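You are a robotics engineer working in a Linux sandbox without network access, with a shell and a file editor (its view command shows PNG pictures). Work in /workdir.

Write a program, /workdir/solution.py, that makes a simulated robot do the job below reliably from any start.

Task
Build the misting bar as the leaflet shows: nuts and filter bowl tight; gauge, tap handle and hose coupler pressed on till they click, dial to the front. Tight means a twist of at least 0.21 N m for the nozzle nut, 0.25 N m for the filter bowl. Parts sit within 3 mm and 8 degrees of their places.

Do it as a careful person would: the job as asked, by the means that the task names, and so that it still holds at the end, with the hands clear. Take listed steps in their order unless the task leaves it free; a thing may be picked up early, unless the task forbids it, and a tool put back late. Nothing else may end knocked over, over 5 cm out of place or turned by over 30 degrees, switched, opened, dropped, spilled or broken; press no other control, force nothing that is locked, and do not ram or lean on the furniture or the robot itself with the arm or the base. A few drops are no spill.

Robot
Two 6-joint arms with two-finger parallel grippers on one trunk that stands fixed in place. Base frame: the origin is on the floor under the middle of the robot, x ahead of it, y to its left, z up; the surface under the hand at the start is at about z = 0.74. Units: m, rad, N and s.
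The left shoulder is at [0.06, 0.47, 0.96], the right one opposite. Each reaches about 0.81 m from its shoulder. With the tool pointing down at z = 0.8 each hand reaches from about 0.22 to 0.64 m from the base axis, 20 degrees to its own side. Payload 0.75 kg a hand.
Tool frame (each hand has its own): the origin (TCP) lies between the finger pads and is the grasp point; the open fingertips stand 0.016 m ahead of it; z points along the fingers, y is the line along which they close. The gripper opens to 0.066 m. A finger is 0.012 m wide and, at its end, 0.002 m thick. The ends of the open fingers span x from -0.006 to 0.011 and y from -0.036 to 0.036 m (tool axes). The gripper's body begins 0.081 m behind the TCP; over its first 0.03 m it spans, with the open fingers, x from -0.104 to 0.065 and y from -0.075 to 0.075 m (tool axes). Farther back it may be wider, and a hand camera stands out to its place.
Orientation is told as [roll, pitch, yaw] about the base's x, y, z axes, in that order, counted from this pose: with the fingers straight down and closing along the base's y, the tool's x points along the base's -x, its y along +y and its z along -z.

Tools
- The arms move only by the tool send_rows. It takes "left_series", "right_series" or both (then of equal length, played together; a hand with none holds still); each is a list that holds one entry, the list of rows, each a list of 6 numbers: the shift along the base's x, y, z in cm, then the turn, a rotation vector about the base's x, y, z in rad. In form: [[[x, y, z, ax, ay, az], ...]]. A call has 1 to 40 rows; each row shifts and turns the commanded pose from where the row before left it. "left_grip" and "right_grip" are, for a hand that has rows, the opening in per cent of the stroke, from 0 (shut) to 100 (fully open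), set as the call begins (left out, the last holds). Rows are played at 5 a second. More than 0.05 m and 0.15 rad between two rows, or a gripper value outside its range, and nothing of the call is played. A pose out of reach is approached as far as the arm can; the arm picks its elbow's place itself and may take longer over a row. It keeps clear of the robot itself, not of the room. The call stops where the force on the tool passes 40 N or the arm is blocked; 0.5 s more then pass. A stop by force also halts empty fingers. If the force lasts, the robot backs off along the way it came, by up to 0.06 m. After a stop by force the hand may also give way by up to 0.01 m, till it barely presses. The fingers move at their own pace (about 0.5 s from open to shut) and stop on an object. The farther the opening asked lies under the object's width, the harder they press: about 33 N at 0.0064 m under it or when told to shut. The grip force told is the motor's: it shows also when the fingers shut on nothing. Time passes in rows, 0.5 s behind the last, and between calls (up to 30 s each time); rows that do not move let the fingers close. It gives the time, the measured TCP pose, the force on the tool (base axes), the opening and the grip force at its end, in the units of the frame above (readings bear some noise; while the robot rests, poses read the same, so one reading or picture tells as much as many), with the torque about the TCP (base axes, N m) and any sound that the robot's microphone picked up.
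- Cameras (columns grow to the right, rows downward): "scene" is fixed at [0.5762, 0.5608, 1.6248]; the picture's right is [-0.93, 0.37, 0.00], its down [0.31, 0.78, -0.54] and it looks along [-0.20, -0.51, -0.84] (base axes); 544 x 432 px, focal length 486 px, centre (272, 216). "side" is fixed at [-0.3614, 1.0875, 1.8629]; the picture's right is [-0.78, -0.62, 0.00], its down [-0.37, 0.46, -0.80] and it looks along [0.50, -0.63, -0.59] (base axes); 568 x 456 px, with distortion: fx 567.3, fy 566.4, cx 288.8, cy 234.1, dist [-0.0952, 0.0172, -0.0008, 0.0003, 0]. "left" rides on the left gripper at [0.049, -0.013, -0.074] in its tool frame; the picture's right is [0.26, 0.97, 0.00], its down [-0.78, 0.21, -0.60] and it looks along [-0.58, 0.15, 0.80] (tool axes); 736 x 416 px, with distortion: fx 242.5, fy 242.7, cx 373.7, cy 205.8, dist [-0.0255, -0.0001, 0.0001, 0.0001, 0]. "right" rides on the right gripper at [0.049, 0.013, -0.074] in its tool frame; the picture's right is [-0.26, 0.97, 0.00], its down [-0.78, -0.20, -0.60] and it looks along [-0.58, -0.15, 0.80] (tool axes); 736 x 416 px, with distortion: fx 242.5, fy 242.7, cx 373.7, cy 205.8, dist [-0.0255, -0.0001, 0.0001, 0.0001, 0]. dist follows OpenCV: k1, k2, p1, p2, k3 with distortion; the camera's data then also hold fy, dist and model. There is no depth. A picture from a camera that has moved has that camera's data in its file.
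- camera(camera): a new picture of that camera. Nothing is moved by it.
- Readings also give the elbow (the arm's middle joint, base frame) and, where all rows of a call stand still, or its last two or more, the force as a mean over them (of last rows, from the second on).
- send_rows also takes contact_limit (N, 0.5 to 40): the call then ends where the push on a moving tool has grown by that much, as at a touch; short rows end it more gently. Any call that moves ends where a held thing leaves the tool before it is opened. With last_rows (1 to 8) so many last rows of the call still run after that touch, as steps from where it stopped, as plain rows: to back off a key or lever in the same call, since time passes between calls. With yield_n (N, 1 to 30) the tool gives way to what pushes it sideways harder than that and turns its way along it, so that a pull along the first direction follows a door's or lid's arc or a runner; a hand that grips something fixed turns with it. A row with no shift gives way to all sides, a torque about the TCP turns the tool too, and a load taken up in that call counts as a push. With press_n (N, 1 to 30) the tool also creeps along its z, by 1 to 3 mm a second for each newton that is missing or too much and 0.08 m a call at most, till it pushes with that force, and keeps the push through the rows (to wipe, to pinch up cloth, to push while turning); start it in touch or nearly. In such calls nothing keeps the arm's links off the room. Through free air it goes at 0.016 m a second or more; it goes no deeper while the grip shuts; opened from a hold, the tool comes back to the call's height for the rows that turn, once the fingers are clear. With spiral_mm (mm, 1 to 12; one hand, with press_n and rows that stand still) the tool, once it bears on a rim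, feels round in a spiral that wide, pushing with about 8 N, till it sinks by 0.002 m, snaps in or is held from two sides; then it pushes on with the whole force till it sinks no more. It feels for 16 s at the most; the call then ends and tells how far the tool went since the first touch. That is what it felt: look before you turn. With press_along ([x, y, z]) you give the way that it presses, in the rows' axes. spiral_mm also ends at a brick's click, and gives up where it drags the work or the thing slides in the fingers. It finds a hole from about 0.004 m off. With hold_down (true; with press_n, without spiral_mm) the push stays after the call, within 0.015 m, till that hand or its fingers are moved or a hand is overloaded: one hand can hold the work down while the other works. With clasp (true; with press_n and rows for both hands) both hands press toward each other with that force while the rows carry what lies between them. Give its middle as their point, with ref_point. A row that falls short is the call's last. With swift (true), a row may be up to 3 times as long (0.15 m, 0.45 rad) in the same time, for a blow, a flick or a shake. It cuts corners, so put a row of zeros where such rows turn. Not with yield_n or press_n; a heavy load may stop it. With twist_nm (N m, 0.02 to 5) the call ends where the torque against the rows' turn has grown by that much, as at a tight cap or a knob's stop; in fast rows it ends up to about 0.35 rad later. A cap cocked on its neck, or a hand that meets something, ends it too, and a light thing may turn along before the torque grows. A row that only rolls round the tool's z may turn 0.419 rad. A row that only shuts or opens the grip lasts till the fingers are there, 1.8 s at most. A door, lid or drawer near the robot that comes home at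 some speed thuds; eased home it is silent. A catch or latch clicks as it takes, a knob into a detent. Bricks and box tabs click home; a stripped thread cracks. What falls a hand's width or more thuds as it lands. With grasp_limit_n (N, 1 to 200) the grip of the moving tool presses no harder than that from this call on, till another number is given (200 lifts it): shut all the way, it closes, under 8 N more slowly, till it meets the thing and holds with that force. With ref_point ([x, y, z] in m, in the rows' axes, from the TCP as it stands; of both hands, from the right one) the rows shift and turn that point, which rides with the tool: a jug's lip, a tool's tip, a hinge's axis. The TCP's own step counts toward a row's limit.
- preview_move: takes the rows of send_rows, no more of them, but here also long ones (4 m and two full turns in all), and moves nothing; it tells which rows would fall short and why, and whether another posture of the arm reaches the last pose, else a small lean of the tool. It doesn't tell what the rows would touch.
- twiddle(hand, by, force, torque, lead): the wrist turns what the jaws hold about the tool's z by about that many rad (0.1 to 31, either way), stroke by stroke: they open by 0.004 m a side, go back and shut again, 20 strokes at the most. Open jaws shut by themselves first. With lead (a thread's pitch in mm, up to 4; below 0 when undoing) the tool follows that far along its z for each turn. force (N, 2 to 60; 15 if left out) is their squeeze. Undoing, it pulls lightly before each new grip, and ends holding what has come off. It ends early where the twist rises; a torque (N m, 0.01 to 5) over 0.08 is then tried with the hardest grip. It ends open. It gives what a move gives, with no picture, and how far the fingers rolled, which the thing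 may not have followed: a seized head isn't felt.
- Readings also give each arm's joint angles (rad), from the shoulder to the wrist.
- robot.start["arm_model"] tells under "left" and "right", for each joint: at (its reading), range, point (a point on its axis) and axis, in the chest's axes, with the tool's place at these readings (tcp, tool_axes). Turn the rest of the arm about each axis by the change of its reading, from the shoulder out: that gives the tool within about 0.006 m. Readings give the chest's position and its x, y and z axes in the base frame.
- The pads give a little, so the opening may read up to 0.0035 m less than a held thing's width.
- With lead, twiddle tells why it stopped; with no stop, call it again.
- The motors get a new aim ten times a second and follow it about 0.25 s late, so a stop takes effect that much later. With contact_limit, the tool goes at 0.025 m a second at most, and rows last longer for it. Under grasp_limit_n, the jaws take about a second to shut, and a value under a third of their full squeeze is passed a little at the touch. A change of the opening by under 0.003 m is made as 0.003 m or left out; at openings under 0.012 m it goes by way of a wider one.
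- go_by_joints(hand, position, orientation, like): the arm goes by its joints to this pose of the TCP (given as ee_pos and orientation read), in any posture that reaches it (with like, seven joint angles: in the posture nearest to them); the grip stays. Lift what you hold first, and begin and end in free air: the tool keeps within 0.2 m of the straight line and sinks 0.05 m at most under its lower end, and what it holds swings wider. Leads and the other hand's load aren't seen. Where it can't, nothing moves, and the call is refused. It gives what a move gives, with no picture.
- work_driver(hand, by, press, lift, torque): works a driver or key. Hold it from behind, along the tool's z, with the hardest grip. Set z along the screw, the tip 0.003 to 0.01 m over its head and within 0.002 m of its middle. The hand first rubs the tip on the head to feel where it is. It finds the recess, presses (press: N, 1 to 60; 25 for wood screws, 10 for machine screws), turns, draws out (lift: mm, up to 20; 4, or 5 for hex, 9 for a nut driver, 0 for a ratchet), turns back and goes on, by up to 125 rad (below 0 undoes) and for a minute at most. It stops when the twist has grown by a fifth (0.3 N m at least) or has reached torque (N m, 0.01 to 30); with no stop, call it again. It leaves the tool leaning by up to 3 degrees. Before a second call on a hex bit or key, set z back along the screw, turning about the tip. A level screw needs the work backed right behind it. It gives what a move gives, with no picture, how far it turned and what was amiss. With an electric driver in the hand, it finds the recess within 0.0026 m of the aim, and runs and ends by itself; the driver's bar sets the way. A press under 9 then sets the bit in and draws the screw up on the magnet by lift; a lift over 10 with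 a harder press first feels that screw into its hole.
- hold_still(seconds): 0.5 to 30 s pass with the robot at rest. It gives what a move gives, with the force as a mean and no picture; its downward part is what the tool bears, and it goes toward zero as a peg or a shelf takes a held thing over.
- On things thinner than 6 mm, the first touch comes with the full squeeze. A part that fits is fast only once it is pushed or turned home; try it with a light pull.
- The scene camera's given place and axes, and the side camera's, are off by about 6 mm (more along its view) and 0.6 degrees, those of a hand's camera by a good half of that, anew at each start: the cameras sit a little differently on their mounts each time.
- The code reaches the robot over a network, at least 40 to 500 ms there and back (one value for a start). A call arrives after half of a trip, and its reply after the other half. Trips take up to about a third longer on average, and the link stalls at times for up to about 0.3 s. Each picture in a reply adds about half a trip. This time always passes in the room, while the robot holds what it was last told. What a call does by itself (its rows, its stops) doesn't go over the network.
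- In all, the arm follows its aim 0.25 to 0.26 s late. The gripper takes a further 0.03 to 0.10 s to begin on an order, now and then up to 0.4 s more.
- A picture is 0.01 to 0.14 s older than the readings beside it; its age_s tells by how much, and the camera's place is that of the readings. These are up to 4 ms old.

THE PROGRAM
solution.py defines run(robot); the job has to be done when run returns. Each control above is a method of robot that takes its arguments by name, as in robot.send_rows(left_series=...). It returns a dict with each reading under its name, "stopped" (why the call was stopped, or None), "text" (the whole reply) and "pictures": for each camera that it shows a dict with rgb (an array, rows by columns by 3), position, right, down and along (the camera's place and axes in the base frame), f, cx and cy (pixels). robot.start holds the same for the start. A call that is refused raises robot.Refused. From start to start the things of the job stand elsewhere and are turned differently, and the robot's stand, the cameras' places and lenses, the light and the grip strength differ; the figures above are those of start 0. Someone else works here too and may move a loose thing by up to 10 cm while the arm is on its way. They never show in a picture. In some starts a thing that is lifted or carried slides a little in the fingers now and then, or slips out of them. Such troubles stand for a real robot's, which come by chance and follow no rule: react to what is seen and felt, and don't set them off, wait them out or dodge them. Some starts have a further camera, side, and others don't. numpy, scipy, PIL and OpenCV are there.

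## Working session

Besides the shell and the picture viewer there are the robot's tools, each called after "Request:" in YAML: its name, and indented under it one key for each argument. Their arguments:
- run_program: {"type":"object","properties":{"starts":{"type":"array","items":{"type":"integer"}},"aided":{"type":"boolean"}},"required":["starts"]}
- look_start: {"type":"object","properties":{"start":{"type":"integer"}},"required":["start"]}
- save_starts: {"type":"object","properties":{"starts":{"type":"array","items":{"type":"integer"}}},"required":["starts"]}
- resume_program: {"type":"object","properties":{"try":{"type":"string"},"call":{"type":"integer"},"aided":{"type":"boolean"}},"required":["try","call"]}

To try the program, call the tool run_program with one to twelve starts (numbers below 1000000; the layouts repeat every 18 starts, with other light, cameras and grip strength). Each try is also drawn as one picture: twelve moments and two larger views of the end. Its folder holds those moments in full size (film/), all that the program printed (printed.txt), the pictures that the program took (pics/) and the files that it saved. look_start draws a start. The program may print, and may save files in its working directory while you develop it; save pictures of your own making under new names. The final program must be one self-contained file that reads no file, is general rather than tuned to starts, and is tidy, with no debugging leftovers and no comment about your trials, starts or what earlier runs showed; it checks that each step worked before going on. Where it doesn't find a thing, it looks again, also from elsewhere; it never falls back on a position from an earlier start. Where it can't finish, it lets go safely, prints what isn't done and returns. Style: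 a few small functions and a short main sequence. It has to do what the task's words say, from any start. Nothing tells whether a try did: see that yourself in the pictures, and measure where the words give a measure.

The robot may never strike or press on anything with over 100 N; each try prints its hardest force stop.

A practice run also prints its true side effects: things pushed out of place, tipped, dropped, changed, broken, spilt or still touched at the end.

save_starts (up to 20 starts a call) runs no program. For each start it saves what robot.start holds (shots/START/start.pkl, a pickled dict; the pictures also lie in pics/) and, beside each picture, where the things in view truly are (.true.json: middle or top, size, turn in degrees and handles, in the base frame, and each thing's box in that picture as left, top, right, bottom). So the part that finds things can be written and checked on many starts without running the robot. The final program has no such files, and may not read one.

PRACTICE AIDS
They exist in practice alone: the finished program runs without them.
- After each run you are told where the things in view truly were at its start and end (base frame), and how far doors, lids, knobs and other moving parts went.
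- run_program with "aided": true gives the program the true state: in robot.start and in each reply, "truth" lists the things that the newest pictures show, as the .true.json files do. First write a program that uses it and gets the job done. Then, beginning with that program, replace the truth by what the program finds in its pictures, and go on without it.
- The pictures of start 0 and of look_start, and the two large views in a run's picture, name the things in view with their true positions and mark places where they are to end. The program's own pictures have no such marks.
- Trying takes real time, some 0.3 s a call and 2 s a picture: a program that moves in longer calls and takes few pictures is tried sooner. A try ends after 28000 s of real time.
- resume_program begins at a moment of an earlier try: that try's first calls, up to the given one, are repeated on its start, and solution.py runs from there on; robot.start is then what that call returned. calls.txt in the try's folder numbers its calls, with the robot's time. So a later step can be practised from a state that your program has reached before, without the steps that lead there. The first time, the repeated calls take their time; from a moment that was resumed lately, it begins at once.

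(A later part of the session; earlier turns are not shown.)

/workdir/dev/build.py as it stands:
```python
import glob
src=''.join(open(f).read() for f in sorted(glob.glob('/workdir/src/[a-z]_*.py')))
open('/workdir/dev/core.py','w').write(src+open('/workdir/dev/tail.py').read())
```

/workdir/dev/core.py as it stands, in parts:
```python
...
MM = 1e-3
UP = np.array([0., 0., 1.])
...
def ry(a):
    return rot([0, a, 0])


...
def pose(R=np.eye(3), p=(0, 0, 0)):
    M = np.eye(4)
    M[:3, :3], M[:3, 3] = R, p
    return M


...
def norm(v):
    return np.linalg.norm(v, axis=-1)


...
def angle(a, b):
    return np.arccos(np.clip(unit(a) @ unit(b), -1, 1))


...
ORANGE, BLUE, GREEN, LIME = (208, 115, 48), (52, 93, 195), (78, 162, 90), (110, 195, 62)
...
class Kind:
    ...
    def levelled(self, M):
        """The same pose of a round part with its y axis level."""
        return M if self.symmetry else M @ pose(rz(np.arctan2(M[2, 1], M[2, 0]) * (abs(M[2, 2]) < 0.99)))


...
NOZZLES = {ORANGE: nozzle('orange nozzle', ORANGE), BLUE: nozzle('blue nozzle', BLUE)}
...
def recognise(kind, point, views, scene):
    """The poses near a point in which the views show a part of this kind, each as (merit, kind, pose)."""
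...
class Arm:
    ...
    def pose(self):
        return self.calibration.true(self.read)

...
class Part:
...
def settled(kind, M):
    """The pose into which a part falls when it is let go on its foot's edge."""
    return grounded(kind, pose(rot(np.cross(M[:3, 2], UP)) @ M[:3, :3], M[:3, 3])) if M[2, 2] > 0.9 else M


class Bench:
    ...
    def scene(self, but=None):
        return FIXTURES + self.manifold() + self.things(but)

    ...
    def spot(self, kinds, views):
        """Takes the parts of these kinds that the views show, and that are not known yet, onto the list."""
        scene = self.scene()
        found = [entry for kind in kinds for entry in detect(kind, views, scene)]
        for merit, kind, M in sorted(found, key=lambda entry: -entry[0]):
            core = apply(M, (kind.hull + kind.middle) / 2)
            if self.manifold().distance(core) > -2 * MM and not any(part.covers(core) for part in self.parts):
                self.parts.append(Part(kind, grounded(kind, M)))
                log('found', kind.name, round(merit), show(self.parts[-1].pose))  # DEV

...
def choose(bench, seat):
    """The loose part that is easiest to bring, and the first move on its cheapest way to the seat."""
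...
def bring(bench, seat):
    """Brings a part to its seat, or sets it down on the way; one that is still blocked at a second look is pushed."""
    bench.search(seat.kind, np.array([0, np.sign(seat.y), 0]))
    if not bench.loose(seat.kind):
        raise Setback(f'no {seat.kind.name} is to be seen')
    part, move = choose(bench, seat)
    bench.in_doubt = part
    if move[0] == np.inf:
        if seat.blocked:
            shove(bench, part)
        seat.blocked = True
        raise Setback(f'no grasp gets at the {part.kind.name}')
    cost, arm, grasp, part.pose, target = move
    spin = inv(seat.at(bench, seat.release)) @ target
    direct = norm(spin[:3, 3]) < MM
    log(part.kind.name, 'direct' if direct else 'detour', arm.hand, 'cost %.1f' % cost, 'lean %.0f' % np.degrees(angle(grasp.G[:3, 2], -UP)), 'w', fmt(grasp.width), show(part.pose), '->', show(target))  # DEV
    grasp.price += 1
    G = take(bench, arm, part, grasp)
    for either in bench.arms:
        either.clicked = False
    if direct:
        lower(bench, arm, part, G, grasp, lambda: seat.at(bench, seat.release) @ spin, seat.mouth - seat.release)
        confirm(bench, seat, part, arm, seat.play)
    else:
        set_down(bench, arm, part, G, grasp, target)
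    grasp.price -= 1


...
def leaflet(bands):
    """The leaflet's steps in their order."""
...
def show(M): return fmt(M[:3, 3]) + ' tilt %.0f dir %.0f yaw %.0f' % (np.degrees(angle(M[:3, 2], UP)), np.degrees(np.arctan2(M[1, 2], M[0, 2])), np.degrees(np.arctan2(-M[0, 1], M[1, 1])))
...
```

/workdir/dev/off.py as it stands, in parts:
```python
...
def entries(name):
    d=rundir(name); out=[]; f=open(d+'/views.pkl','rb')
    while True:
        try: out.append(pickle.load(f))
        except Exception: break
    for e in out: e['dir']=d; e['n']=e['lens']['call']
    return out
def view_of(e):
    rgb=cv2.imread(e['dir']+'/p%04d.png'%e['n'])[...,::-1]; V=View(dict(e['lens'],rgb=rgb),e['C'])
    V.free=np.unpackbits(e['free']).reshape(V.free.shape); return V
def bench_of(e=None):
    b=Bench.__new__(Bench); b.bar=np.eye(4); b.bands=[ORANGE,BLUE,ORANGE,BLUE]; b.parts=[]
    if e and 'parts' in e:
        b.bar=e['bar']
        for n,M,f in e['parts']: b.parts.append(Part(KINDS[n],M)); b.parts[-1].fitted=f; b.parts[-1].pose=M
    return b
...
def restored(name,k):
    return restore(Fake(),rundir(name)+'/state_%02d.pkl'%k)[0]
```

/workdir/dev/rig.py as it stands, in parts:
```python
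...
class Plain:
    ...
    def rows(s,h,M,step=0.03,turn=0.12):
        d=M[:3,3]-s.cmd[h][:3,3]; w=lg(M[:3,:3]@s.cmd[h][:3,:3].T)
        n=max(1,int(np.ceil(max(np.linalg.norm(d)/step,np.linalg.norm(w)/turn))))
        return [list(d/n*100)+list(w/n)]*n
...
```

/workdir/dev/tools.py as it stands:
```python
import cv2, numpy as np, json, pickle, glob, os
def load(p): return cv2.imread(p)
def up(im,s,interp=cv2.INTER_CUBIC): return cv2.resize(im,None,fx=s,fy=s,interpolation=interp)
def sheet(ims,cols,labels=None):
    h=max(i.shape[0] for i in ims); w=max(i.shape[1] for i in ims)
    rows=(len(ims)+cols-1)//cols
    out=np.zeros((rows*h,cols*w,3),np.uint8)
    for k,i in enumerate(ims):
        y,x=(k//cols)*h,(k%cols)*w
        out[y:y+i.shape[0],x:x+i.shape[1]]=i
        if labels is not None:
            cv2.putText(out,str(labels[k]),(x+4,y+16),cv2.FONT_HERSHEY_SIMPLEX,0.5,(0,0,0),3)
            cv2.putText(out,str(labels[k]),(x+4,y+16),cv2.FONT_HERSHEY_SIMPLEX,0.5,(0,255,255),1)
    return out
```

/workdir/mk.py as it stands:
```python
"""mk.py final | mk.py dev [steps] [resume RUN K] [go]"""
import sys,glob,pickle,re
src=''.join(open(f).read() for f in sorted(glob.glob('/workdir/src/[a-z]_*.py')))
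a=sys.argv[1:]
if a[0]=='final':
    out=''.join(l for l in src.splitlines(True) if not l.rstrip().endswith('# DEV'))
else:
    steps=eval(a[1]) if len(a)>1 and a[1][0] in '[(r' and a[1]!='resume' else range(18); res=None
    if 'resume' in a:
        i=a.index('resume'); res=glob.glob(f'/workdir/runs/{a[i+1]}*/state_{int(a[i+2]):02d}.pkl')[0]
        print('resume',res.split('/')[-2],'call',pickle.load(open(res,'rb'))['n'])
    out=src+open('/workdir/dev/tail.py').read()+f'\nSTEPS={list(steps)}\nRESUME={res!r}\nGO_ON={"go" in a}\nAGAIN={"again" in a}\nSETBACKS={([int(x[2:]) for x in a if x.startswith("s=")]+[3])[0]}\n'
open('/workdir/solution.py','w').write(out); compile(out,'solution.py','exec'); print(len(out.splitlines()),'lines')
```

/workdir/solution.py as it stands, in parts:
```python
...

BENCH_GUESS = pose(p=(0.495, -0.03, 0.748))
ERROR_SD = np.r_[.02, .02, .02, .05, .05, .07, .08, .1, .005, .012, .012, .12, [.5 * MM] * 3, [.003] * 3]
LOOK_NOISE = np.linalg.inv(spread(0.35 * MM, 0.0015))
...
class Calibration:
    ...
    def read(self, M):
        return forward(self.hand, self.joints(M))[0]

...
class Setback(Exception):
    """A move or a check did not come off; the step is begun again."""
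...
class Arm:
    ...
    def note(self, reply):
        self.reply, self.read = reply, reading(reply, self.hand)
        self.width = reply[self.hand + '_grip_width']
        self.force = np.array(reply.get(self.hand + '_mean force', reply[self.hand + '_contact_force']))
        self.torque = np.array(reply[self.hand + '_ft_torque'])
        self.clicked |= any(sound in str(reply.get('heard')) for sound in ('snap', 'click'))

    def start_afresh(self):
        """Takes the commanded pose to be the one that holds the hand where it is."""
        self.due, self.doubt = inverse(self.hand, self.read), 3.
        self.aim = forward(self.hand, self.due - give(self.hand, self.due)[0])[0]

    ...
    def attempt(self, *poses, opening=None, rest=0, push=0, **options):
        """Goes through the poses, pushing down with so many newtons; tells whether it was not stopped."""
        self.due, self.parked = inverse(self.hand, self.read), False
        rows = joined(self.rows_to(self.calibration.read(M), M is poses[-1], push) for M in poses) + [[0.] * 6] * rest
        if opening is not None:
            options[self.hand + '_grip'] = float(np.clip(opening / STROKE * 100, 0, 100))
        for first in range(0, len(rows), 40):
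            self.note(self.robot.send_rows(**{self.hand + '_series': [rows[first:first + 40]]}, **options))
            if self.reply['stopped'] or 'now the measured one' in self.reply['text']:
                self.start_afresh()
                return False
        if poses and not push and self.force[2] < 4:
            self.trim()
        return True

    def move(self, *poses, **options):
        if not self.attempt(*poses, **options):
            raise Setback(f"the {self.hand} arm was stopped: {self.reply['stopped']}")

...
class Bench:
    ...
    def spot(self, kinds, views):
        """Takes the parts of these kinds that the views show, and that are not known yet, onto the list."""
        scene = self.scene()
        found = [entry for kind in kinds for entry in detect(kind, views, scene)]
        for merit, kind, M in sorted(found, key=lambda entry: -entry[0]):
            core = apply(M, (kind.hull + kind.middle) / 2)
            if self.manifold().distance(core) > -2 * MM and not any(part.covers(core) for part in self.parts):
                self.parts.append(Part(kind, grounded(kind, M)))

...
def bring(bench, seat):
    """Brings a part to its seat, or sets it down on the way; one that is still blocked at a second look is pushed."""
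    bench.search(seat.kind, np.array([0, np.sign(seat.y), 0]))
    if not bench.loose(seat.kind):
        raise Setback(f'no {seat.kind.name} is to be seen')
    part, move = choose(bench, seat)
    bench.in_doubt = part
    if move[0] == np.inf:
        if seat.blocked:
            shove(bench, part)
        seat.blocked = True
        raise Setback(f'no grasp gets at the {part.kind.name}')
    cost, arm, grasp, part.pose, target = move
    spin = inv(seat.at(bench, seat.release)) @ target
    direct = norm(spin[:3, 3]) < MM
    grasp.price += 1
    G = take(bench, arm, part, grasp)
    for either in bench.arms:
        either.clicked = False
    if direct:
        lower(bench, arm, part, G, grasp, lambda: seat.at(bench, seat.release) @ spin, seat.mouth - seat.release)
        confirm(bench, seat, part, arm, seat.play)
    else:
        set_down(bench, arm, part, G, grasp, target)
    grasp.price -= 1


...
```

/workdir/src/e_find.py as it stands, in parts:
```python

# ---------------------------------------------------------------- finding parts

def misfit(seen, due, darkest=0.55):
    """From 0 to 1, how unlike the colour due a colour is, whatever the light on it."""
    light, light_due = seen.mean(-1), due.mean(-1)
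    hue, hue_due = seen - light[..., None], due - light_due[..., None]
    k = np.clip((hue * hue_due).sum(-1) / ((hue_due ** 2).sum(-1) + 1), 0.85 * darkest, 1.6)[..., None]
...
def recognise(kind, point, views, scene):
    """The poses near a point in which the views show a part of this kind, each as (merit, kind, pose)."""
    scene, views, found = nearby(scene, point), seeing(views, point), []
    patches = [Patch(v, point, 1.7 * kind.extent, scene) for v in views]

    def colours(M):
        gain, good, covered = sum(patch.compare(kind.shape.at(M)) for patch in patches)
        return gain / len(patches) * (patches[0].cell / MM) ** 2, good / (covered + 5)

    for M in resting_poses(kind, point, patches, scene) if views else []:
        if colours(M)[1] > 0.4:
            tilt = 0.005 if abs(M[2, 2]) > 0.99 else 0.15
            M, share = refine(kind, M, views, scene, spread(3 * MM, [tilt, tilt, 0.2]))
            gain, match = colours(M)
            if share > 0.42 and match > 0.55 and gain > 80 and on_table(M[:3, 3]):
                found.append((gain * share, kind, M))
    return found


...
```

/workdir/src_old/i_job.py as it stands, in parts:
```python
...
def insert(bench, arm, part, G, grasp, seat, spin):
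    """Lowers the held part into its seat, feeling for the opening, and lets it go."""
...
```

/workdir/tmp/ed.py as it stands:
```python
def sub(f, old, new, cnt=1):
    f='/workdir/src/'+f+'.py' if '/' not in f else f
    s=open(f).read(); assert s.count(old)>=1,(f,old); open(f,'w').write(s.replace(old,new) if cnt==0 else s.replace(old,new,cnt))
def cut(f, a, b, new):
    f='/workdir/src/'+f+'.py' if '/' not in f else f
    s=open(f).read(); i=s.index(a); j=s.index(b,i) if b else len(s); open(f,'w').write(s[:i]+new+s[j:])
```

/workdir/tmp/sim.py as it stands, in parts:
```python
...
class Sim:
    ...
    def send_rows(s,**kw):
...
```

```bash
cd /workdir/tmp; cat > q3.py <<'E'
import sys; sys.path.insert(0,'/workdir/dev')
from off import *
def test(name,ns,point,kind):
    E=[e for e in entries(name) if e['n'] in ns]; views=[view_of(e) for e in E]; b=bench_of(E[-1])
    point=np.array(point)*MM
    b.parts=[p for p in b.parts if norm((p.middle-point)[:2])>0.02]
    t=time.time(); r=sorted(recognise(kind,point,views,b.scene()),key=lambda e:-e[0])
    print(name,[e['n'] for e in E],' | '.join('%d %s'%(m,show(M)[:40]) for m,k,M in r[:4]),'t %.1f'%(time.time()-t))
O=NOZZLES[ORANGE]
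print([e['n'] for e in entries('031_81') if 119<e['n']<132 or 279<e['n']<296])
test('031_81',range(122,128),(-175,395,12),O)
test('031_81',[129],(-175,395,12),O)
test('031_81',[131],(-175,395,12),O)
test('031_81',range(280,292),(-178,397,12),O)
test('031_81',[293],(-178,397,12),O)
test('031_81',[295],(-178,397,12),O)
E
python q3.py; grep -n "^1[56][0-9] .*##" ../runs/031_start73/trace.txt | cut -c1-160
```

```text
[120, 125, 127, 129, 131, 281, 283, 285, 287, 289, 291, 293, 295]
031_81 [125, 127] 164 [-173.3 383.3 25.4] tilt 180 dir 59 yaw  t 0.3
031_81 [129] 221 [-173.5 383.2 27.0] tilt 180 dir -5 yaw  t 0.1
031_81 [131] 235 [-173.4 383.4 26.5] tilt 180 dir -26 yaw t 0.2
031_81 [281, 283, 285, 287, 289, 291] 201 [-171.4 382.9 25.2] tilt 180 dir 50 yaw  t 0.3
031_81 [293] 229 [-171.5 382.8 26.5] tilt 180 dir 86 yaw  t 0.1
031_81 [295]  t 0.1
224:151 ##    in hand 0.40 2 [-0.2 -0.1 -0.4 2.9 -1.5 -0.0]
234:159 ##    sunk, left [0.9]
239:162 ##    sighted 0.56 True [0.5 -0.5 2.7 4.1 -1.7 -0.0] z [64.8]
240:162 ## == STEP 6 orange nozzle real 655 cpu 111
241:162 ## orange nozzle direct left cost 0.8 lean 12 w [12.9] [-23.9 309.9 0.0] tilt 0 dir 144 yaw -90 -> [-0.4 95.9 62.6] tilt 0 dir 59 yaw -45
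```

```bash
cd /workdir/tmp; python - <<'E'
from ed import *
sub('e_find',"found.append((gain * share, kind, M))","found.append((gain * share * (UPSIDE_DOWN if M[2, 2] < -0.9 else 1), kind, M))")
E
grep -n "finding parts" -A3 ../src/e_find.py; python - <<'E'
from ed import *
sub('e_find',"finding parts\n\n","finding parts\n\nUPSIDE_DOWN = 0.75  # how much less likely a part is to stand on its head\n\n\n")
E
cat > q4.py <<'E'
import sys; sys.path.insert(0,'/workdir/dev')
from off import *
for name,k,xy in ('031_81',6,(-171,383)),('031_81',9,(-100,150)),('031_81',10,(-120,400)),('031_81',14,(-130,-200)):
    b=restored(name,k); seat=leaflet(b.bands)[k]; kind=seat.kind
    b.parts=[p for p in b.parts if p.fitted or p.kind is not kind]
    b.parts.append(Part(kind,pose(ry(np.pi),(xy[0]*MM,xy[1]*MM,kind.height))))
    for step in range(4):
        t=time.time(); part,m=choose(b,seat); print(kind.name,show(part.pose),'%.1f'%m[0],*([m[1].hand,'lean %.0f'%np.degrees(angle(m[2].G[:3,2],-UP)),show(m[4])] if m[0]<np.inf else []),'t %.0f'%(time.time()-t),flush=True)
        if m[0]==np.inf or m[4][2,3]>0.04: break
        part.pose=kind.levelled(settled(kind,m[4]))
E
python q4.py
```

```text
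3:# ---------------------------------------------------------------- finding parts
4-
5-def misfit(seen, due, darkest=0.55):
6-    """From 0 to 1, how unlike the colour due a colour is, whatever the light on it."""
orange nozzle [-171.0 383.0 25.2] tilt 180 dir 0 yaw -0 10.6 left lean 140 [-153.9 160.6 11.2] tilt 103 dir -120 yaw -120 t 68
orange nozzle [-153.9 160.6 11.2] tilt 103 dir -120 yaw 60 5.1 left lean 64 [0.3 96.0 62.6] tilt 0 dir 11 yaw 15 t 1
nozzle nut [-100.0 150.0 25.4] tilt 180 dir 0 yaw -0 8.2 left lean 140 [-153.7 161.0 15.8] tilt 90 dir -120 yaw -120 t 44
nozzle nut [-153.7 161.0 15.8] tilt 90 dir -120 yaw 60 2.9 left lean 50 [-1.3 153.9 55.5] tilt 0 dir 49 yaw 15 t 1
nozzle nut [-120.0 400.0 25.4] tilt 180 dir 0 yaw -0 7.8 left lean 140 [-153.7 161.0 15.8] tilt 90 dir -120 yaw -120 t 74
nozzle nut [-153.7 161.0 15.8] tilt 90 dir -120 yaw 60 2.7 left lean 50 [-1.8 95.8 55.5] tilt 0 dir 50 yaw 15 t 1
filter bowl [-130.0 -200.0 56.0] tilt 180 dir 0 yaw -0 7.6 right lean 140 [-174.0 -125.8 26.9] tilt 90 dir -60 yaw -60 t 51
filter bowl [-174.0 -125.8 26.9] tilt 90 dir -60 yaw 120 2.9 right lean 50 [-1.2 -33.3 57.5] tilt 0 dir 151 yaw -15 t 1
```

```bash
cd /workdir/tmp; python - <<'E'
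from ed import *
sub('f_move',"""            self.note(self.robot.send_rows(**{self.hand + '_series': [rows[first:first + 40]]}, **options))
""","""            try:
                self.note(self.robot.send_rows(**{self.hand + '_series': [rows[first:first + 40]]}, **options))
            except self.robot.Refused as refusal:
                self.start_afresh()
                raise Setback(f'a move of the {self.hand} arm was refused: {refusal}')
""")
sub('d_arm',"BENCH_GUESS = pose(p=(0.495, -0.03, 0.748))\n","BENCH_GUESS = pose(p=(0.495, -0.03, 0.748))  # the middle of the range in which the bench is searched for\n")
E
cd ..; python mk.py final; wc -l solution.py; awk 'length>120' solution.py; grep -n "DEV\|tlog\|note_" solution.py; python -c "import solution"; python -m pyflakes solution.py 2>&1 | head; cp solution.py final_v1.py
```

```text
1794 lines
1794 solution.py
python3.13: No module named pyflakes
```

```bash
cd /workdir; python - <<'E'
import ast,re,collections
src=open('solution.py').read(); T=ast.parse(src)
words=collections.Counter(re.findall(r'[A-Za-z_]\w*',src))
for n in ast.walk(T):
    if isinstance(n,(ast.FunctionDef,ast.ClassDef)) and words[n.name]<2 and not n.name.startswith('__'): print('unused def',n.name)
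for n in T.body:
    if isinstance(n,ast.Assign):
        for x in ast.walk(n.targets[0]):
            if isinstance(x,ast.Name) and words[x.id]<2: print('unused const',x.id)
for f in ast.walk(T):
    if isinstance(f,ast.FunctionDef):
        st=collections.Counter(); ld=collections.Counter()
        for x in ast.walk(f):
            if isinstance(x,ast.Name): (st if isinstance(x.ctx,ast.Store) else ld)[x.id]+=1
            if isinstance(x,ast.arg): st[x.arg]+=1
        u=[k for k in st if not ld[k] and k not in('_','self')]
        if u: print(f.name,u)
attrs=collections.Counter(x.attr for x in ast.walk(T) if isinstance(x,ast.Attribute) and isinstance(x.ctx,ast.Load))
print([x.attr for x in ast.walk(T) if isinstance(x,ast.Attribute) and isinstance(x.ctx,ast.Store) and not attrs[x.attr]])
print(sorted(((f.end_lineno-f.lineno+1,f.name) for f in ast.walk(T) if isinstance(f,ast.FunctionDef)),reverse=True)[:12])
E
```

```text
bring ['cost']
spot ['merit']
[]
[(28, 'outline'), (27, 'cast'), (25, 'bring'), (24, 'tamp'), (24, 'press'), (23, 'align'), (22, 'find_bench'), (21, 'in_hand'), (20, 'survey'), (20, 'resting_poses'), (20, 'place'), (20, 'manifold')]
```

```bash
cd /workdir/tmp; grep -n "cost, arm, grasp, part.pose, target\|for merit, kind, M in" -A1 ../src/*.py | cut -c1-170; python - <<'E'
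from ed import *
sub('i_job',"    cost, arm, grasp, part.pose, target = move\n","    arm, grasp, part.pose, target = move[1:]\n")
sub('i_job',"'cost %.1f' % cost,","'cost %.1f' % move[0],")
sub('h_bench',"for merit, kind, M in sorted(found, key=lambda entry: -entry[0]):","for _, kind, M in sorted(found, key=lambda entry: -entry[0]):")
sub('h_bench',"round(merit)","round(_)")
E
cd ..; python mk.py final; wc -l solution.py; awk 'length>120' solution.py; python -c "import solution"; cp solution.py final_v1.py
```

```text
../src/h_bench.py:134:        for merit, kind, M in sorted(found, key=lambda entry: -entry[0]):
../src/h_bench.py-135-            core = apply(M, (kind.hull + kind.middle) / 2)
--
../src/i_job.py:187:    cost, arm, grasp, part.pose, target = move
../src/i_job.py-188-    spin = inv(seat.at(bench, seat.release)) @ target
1794 lines
1794 solution.py
```

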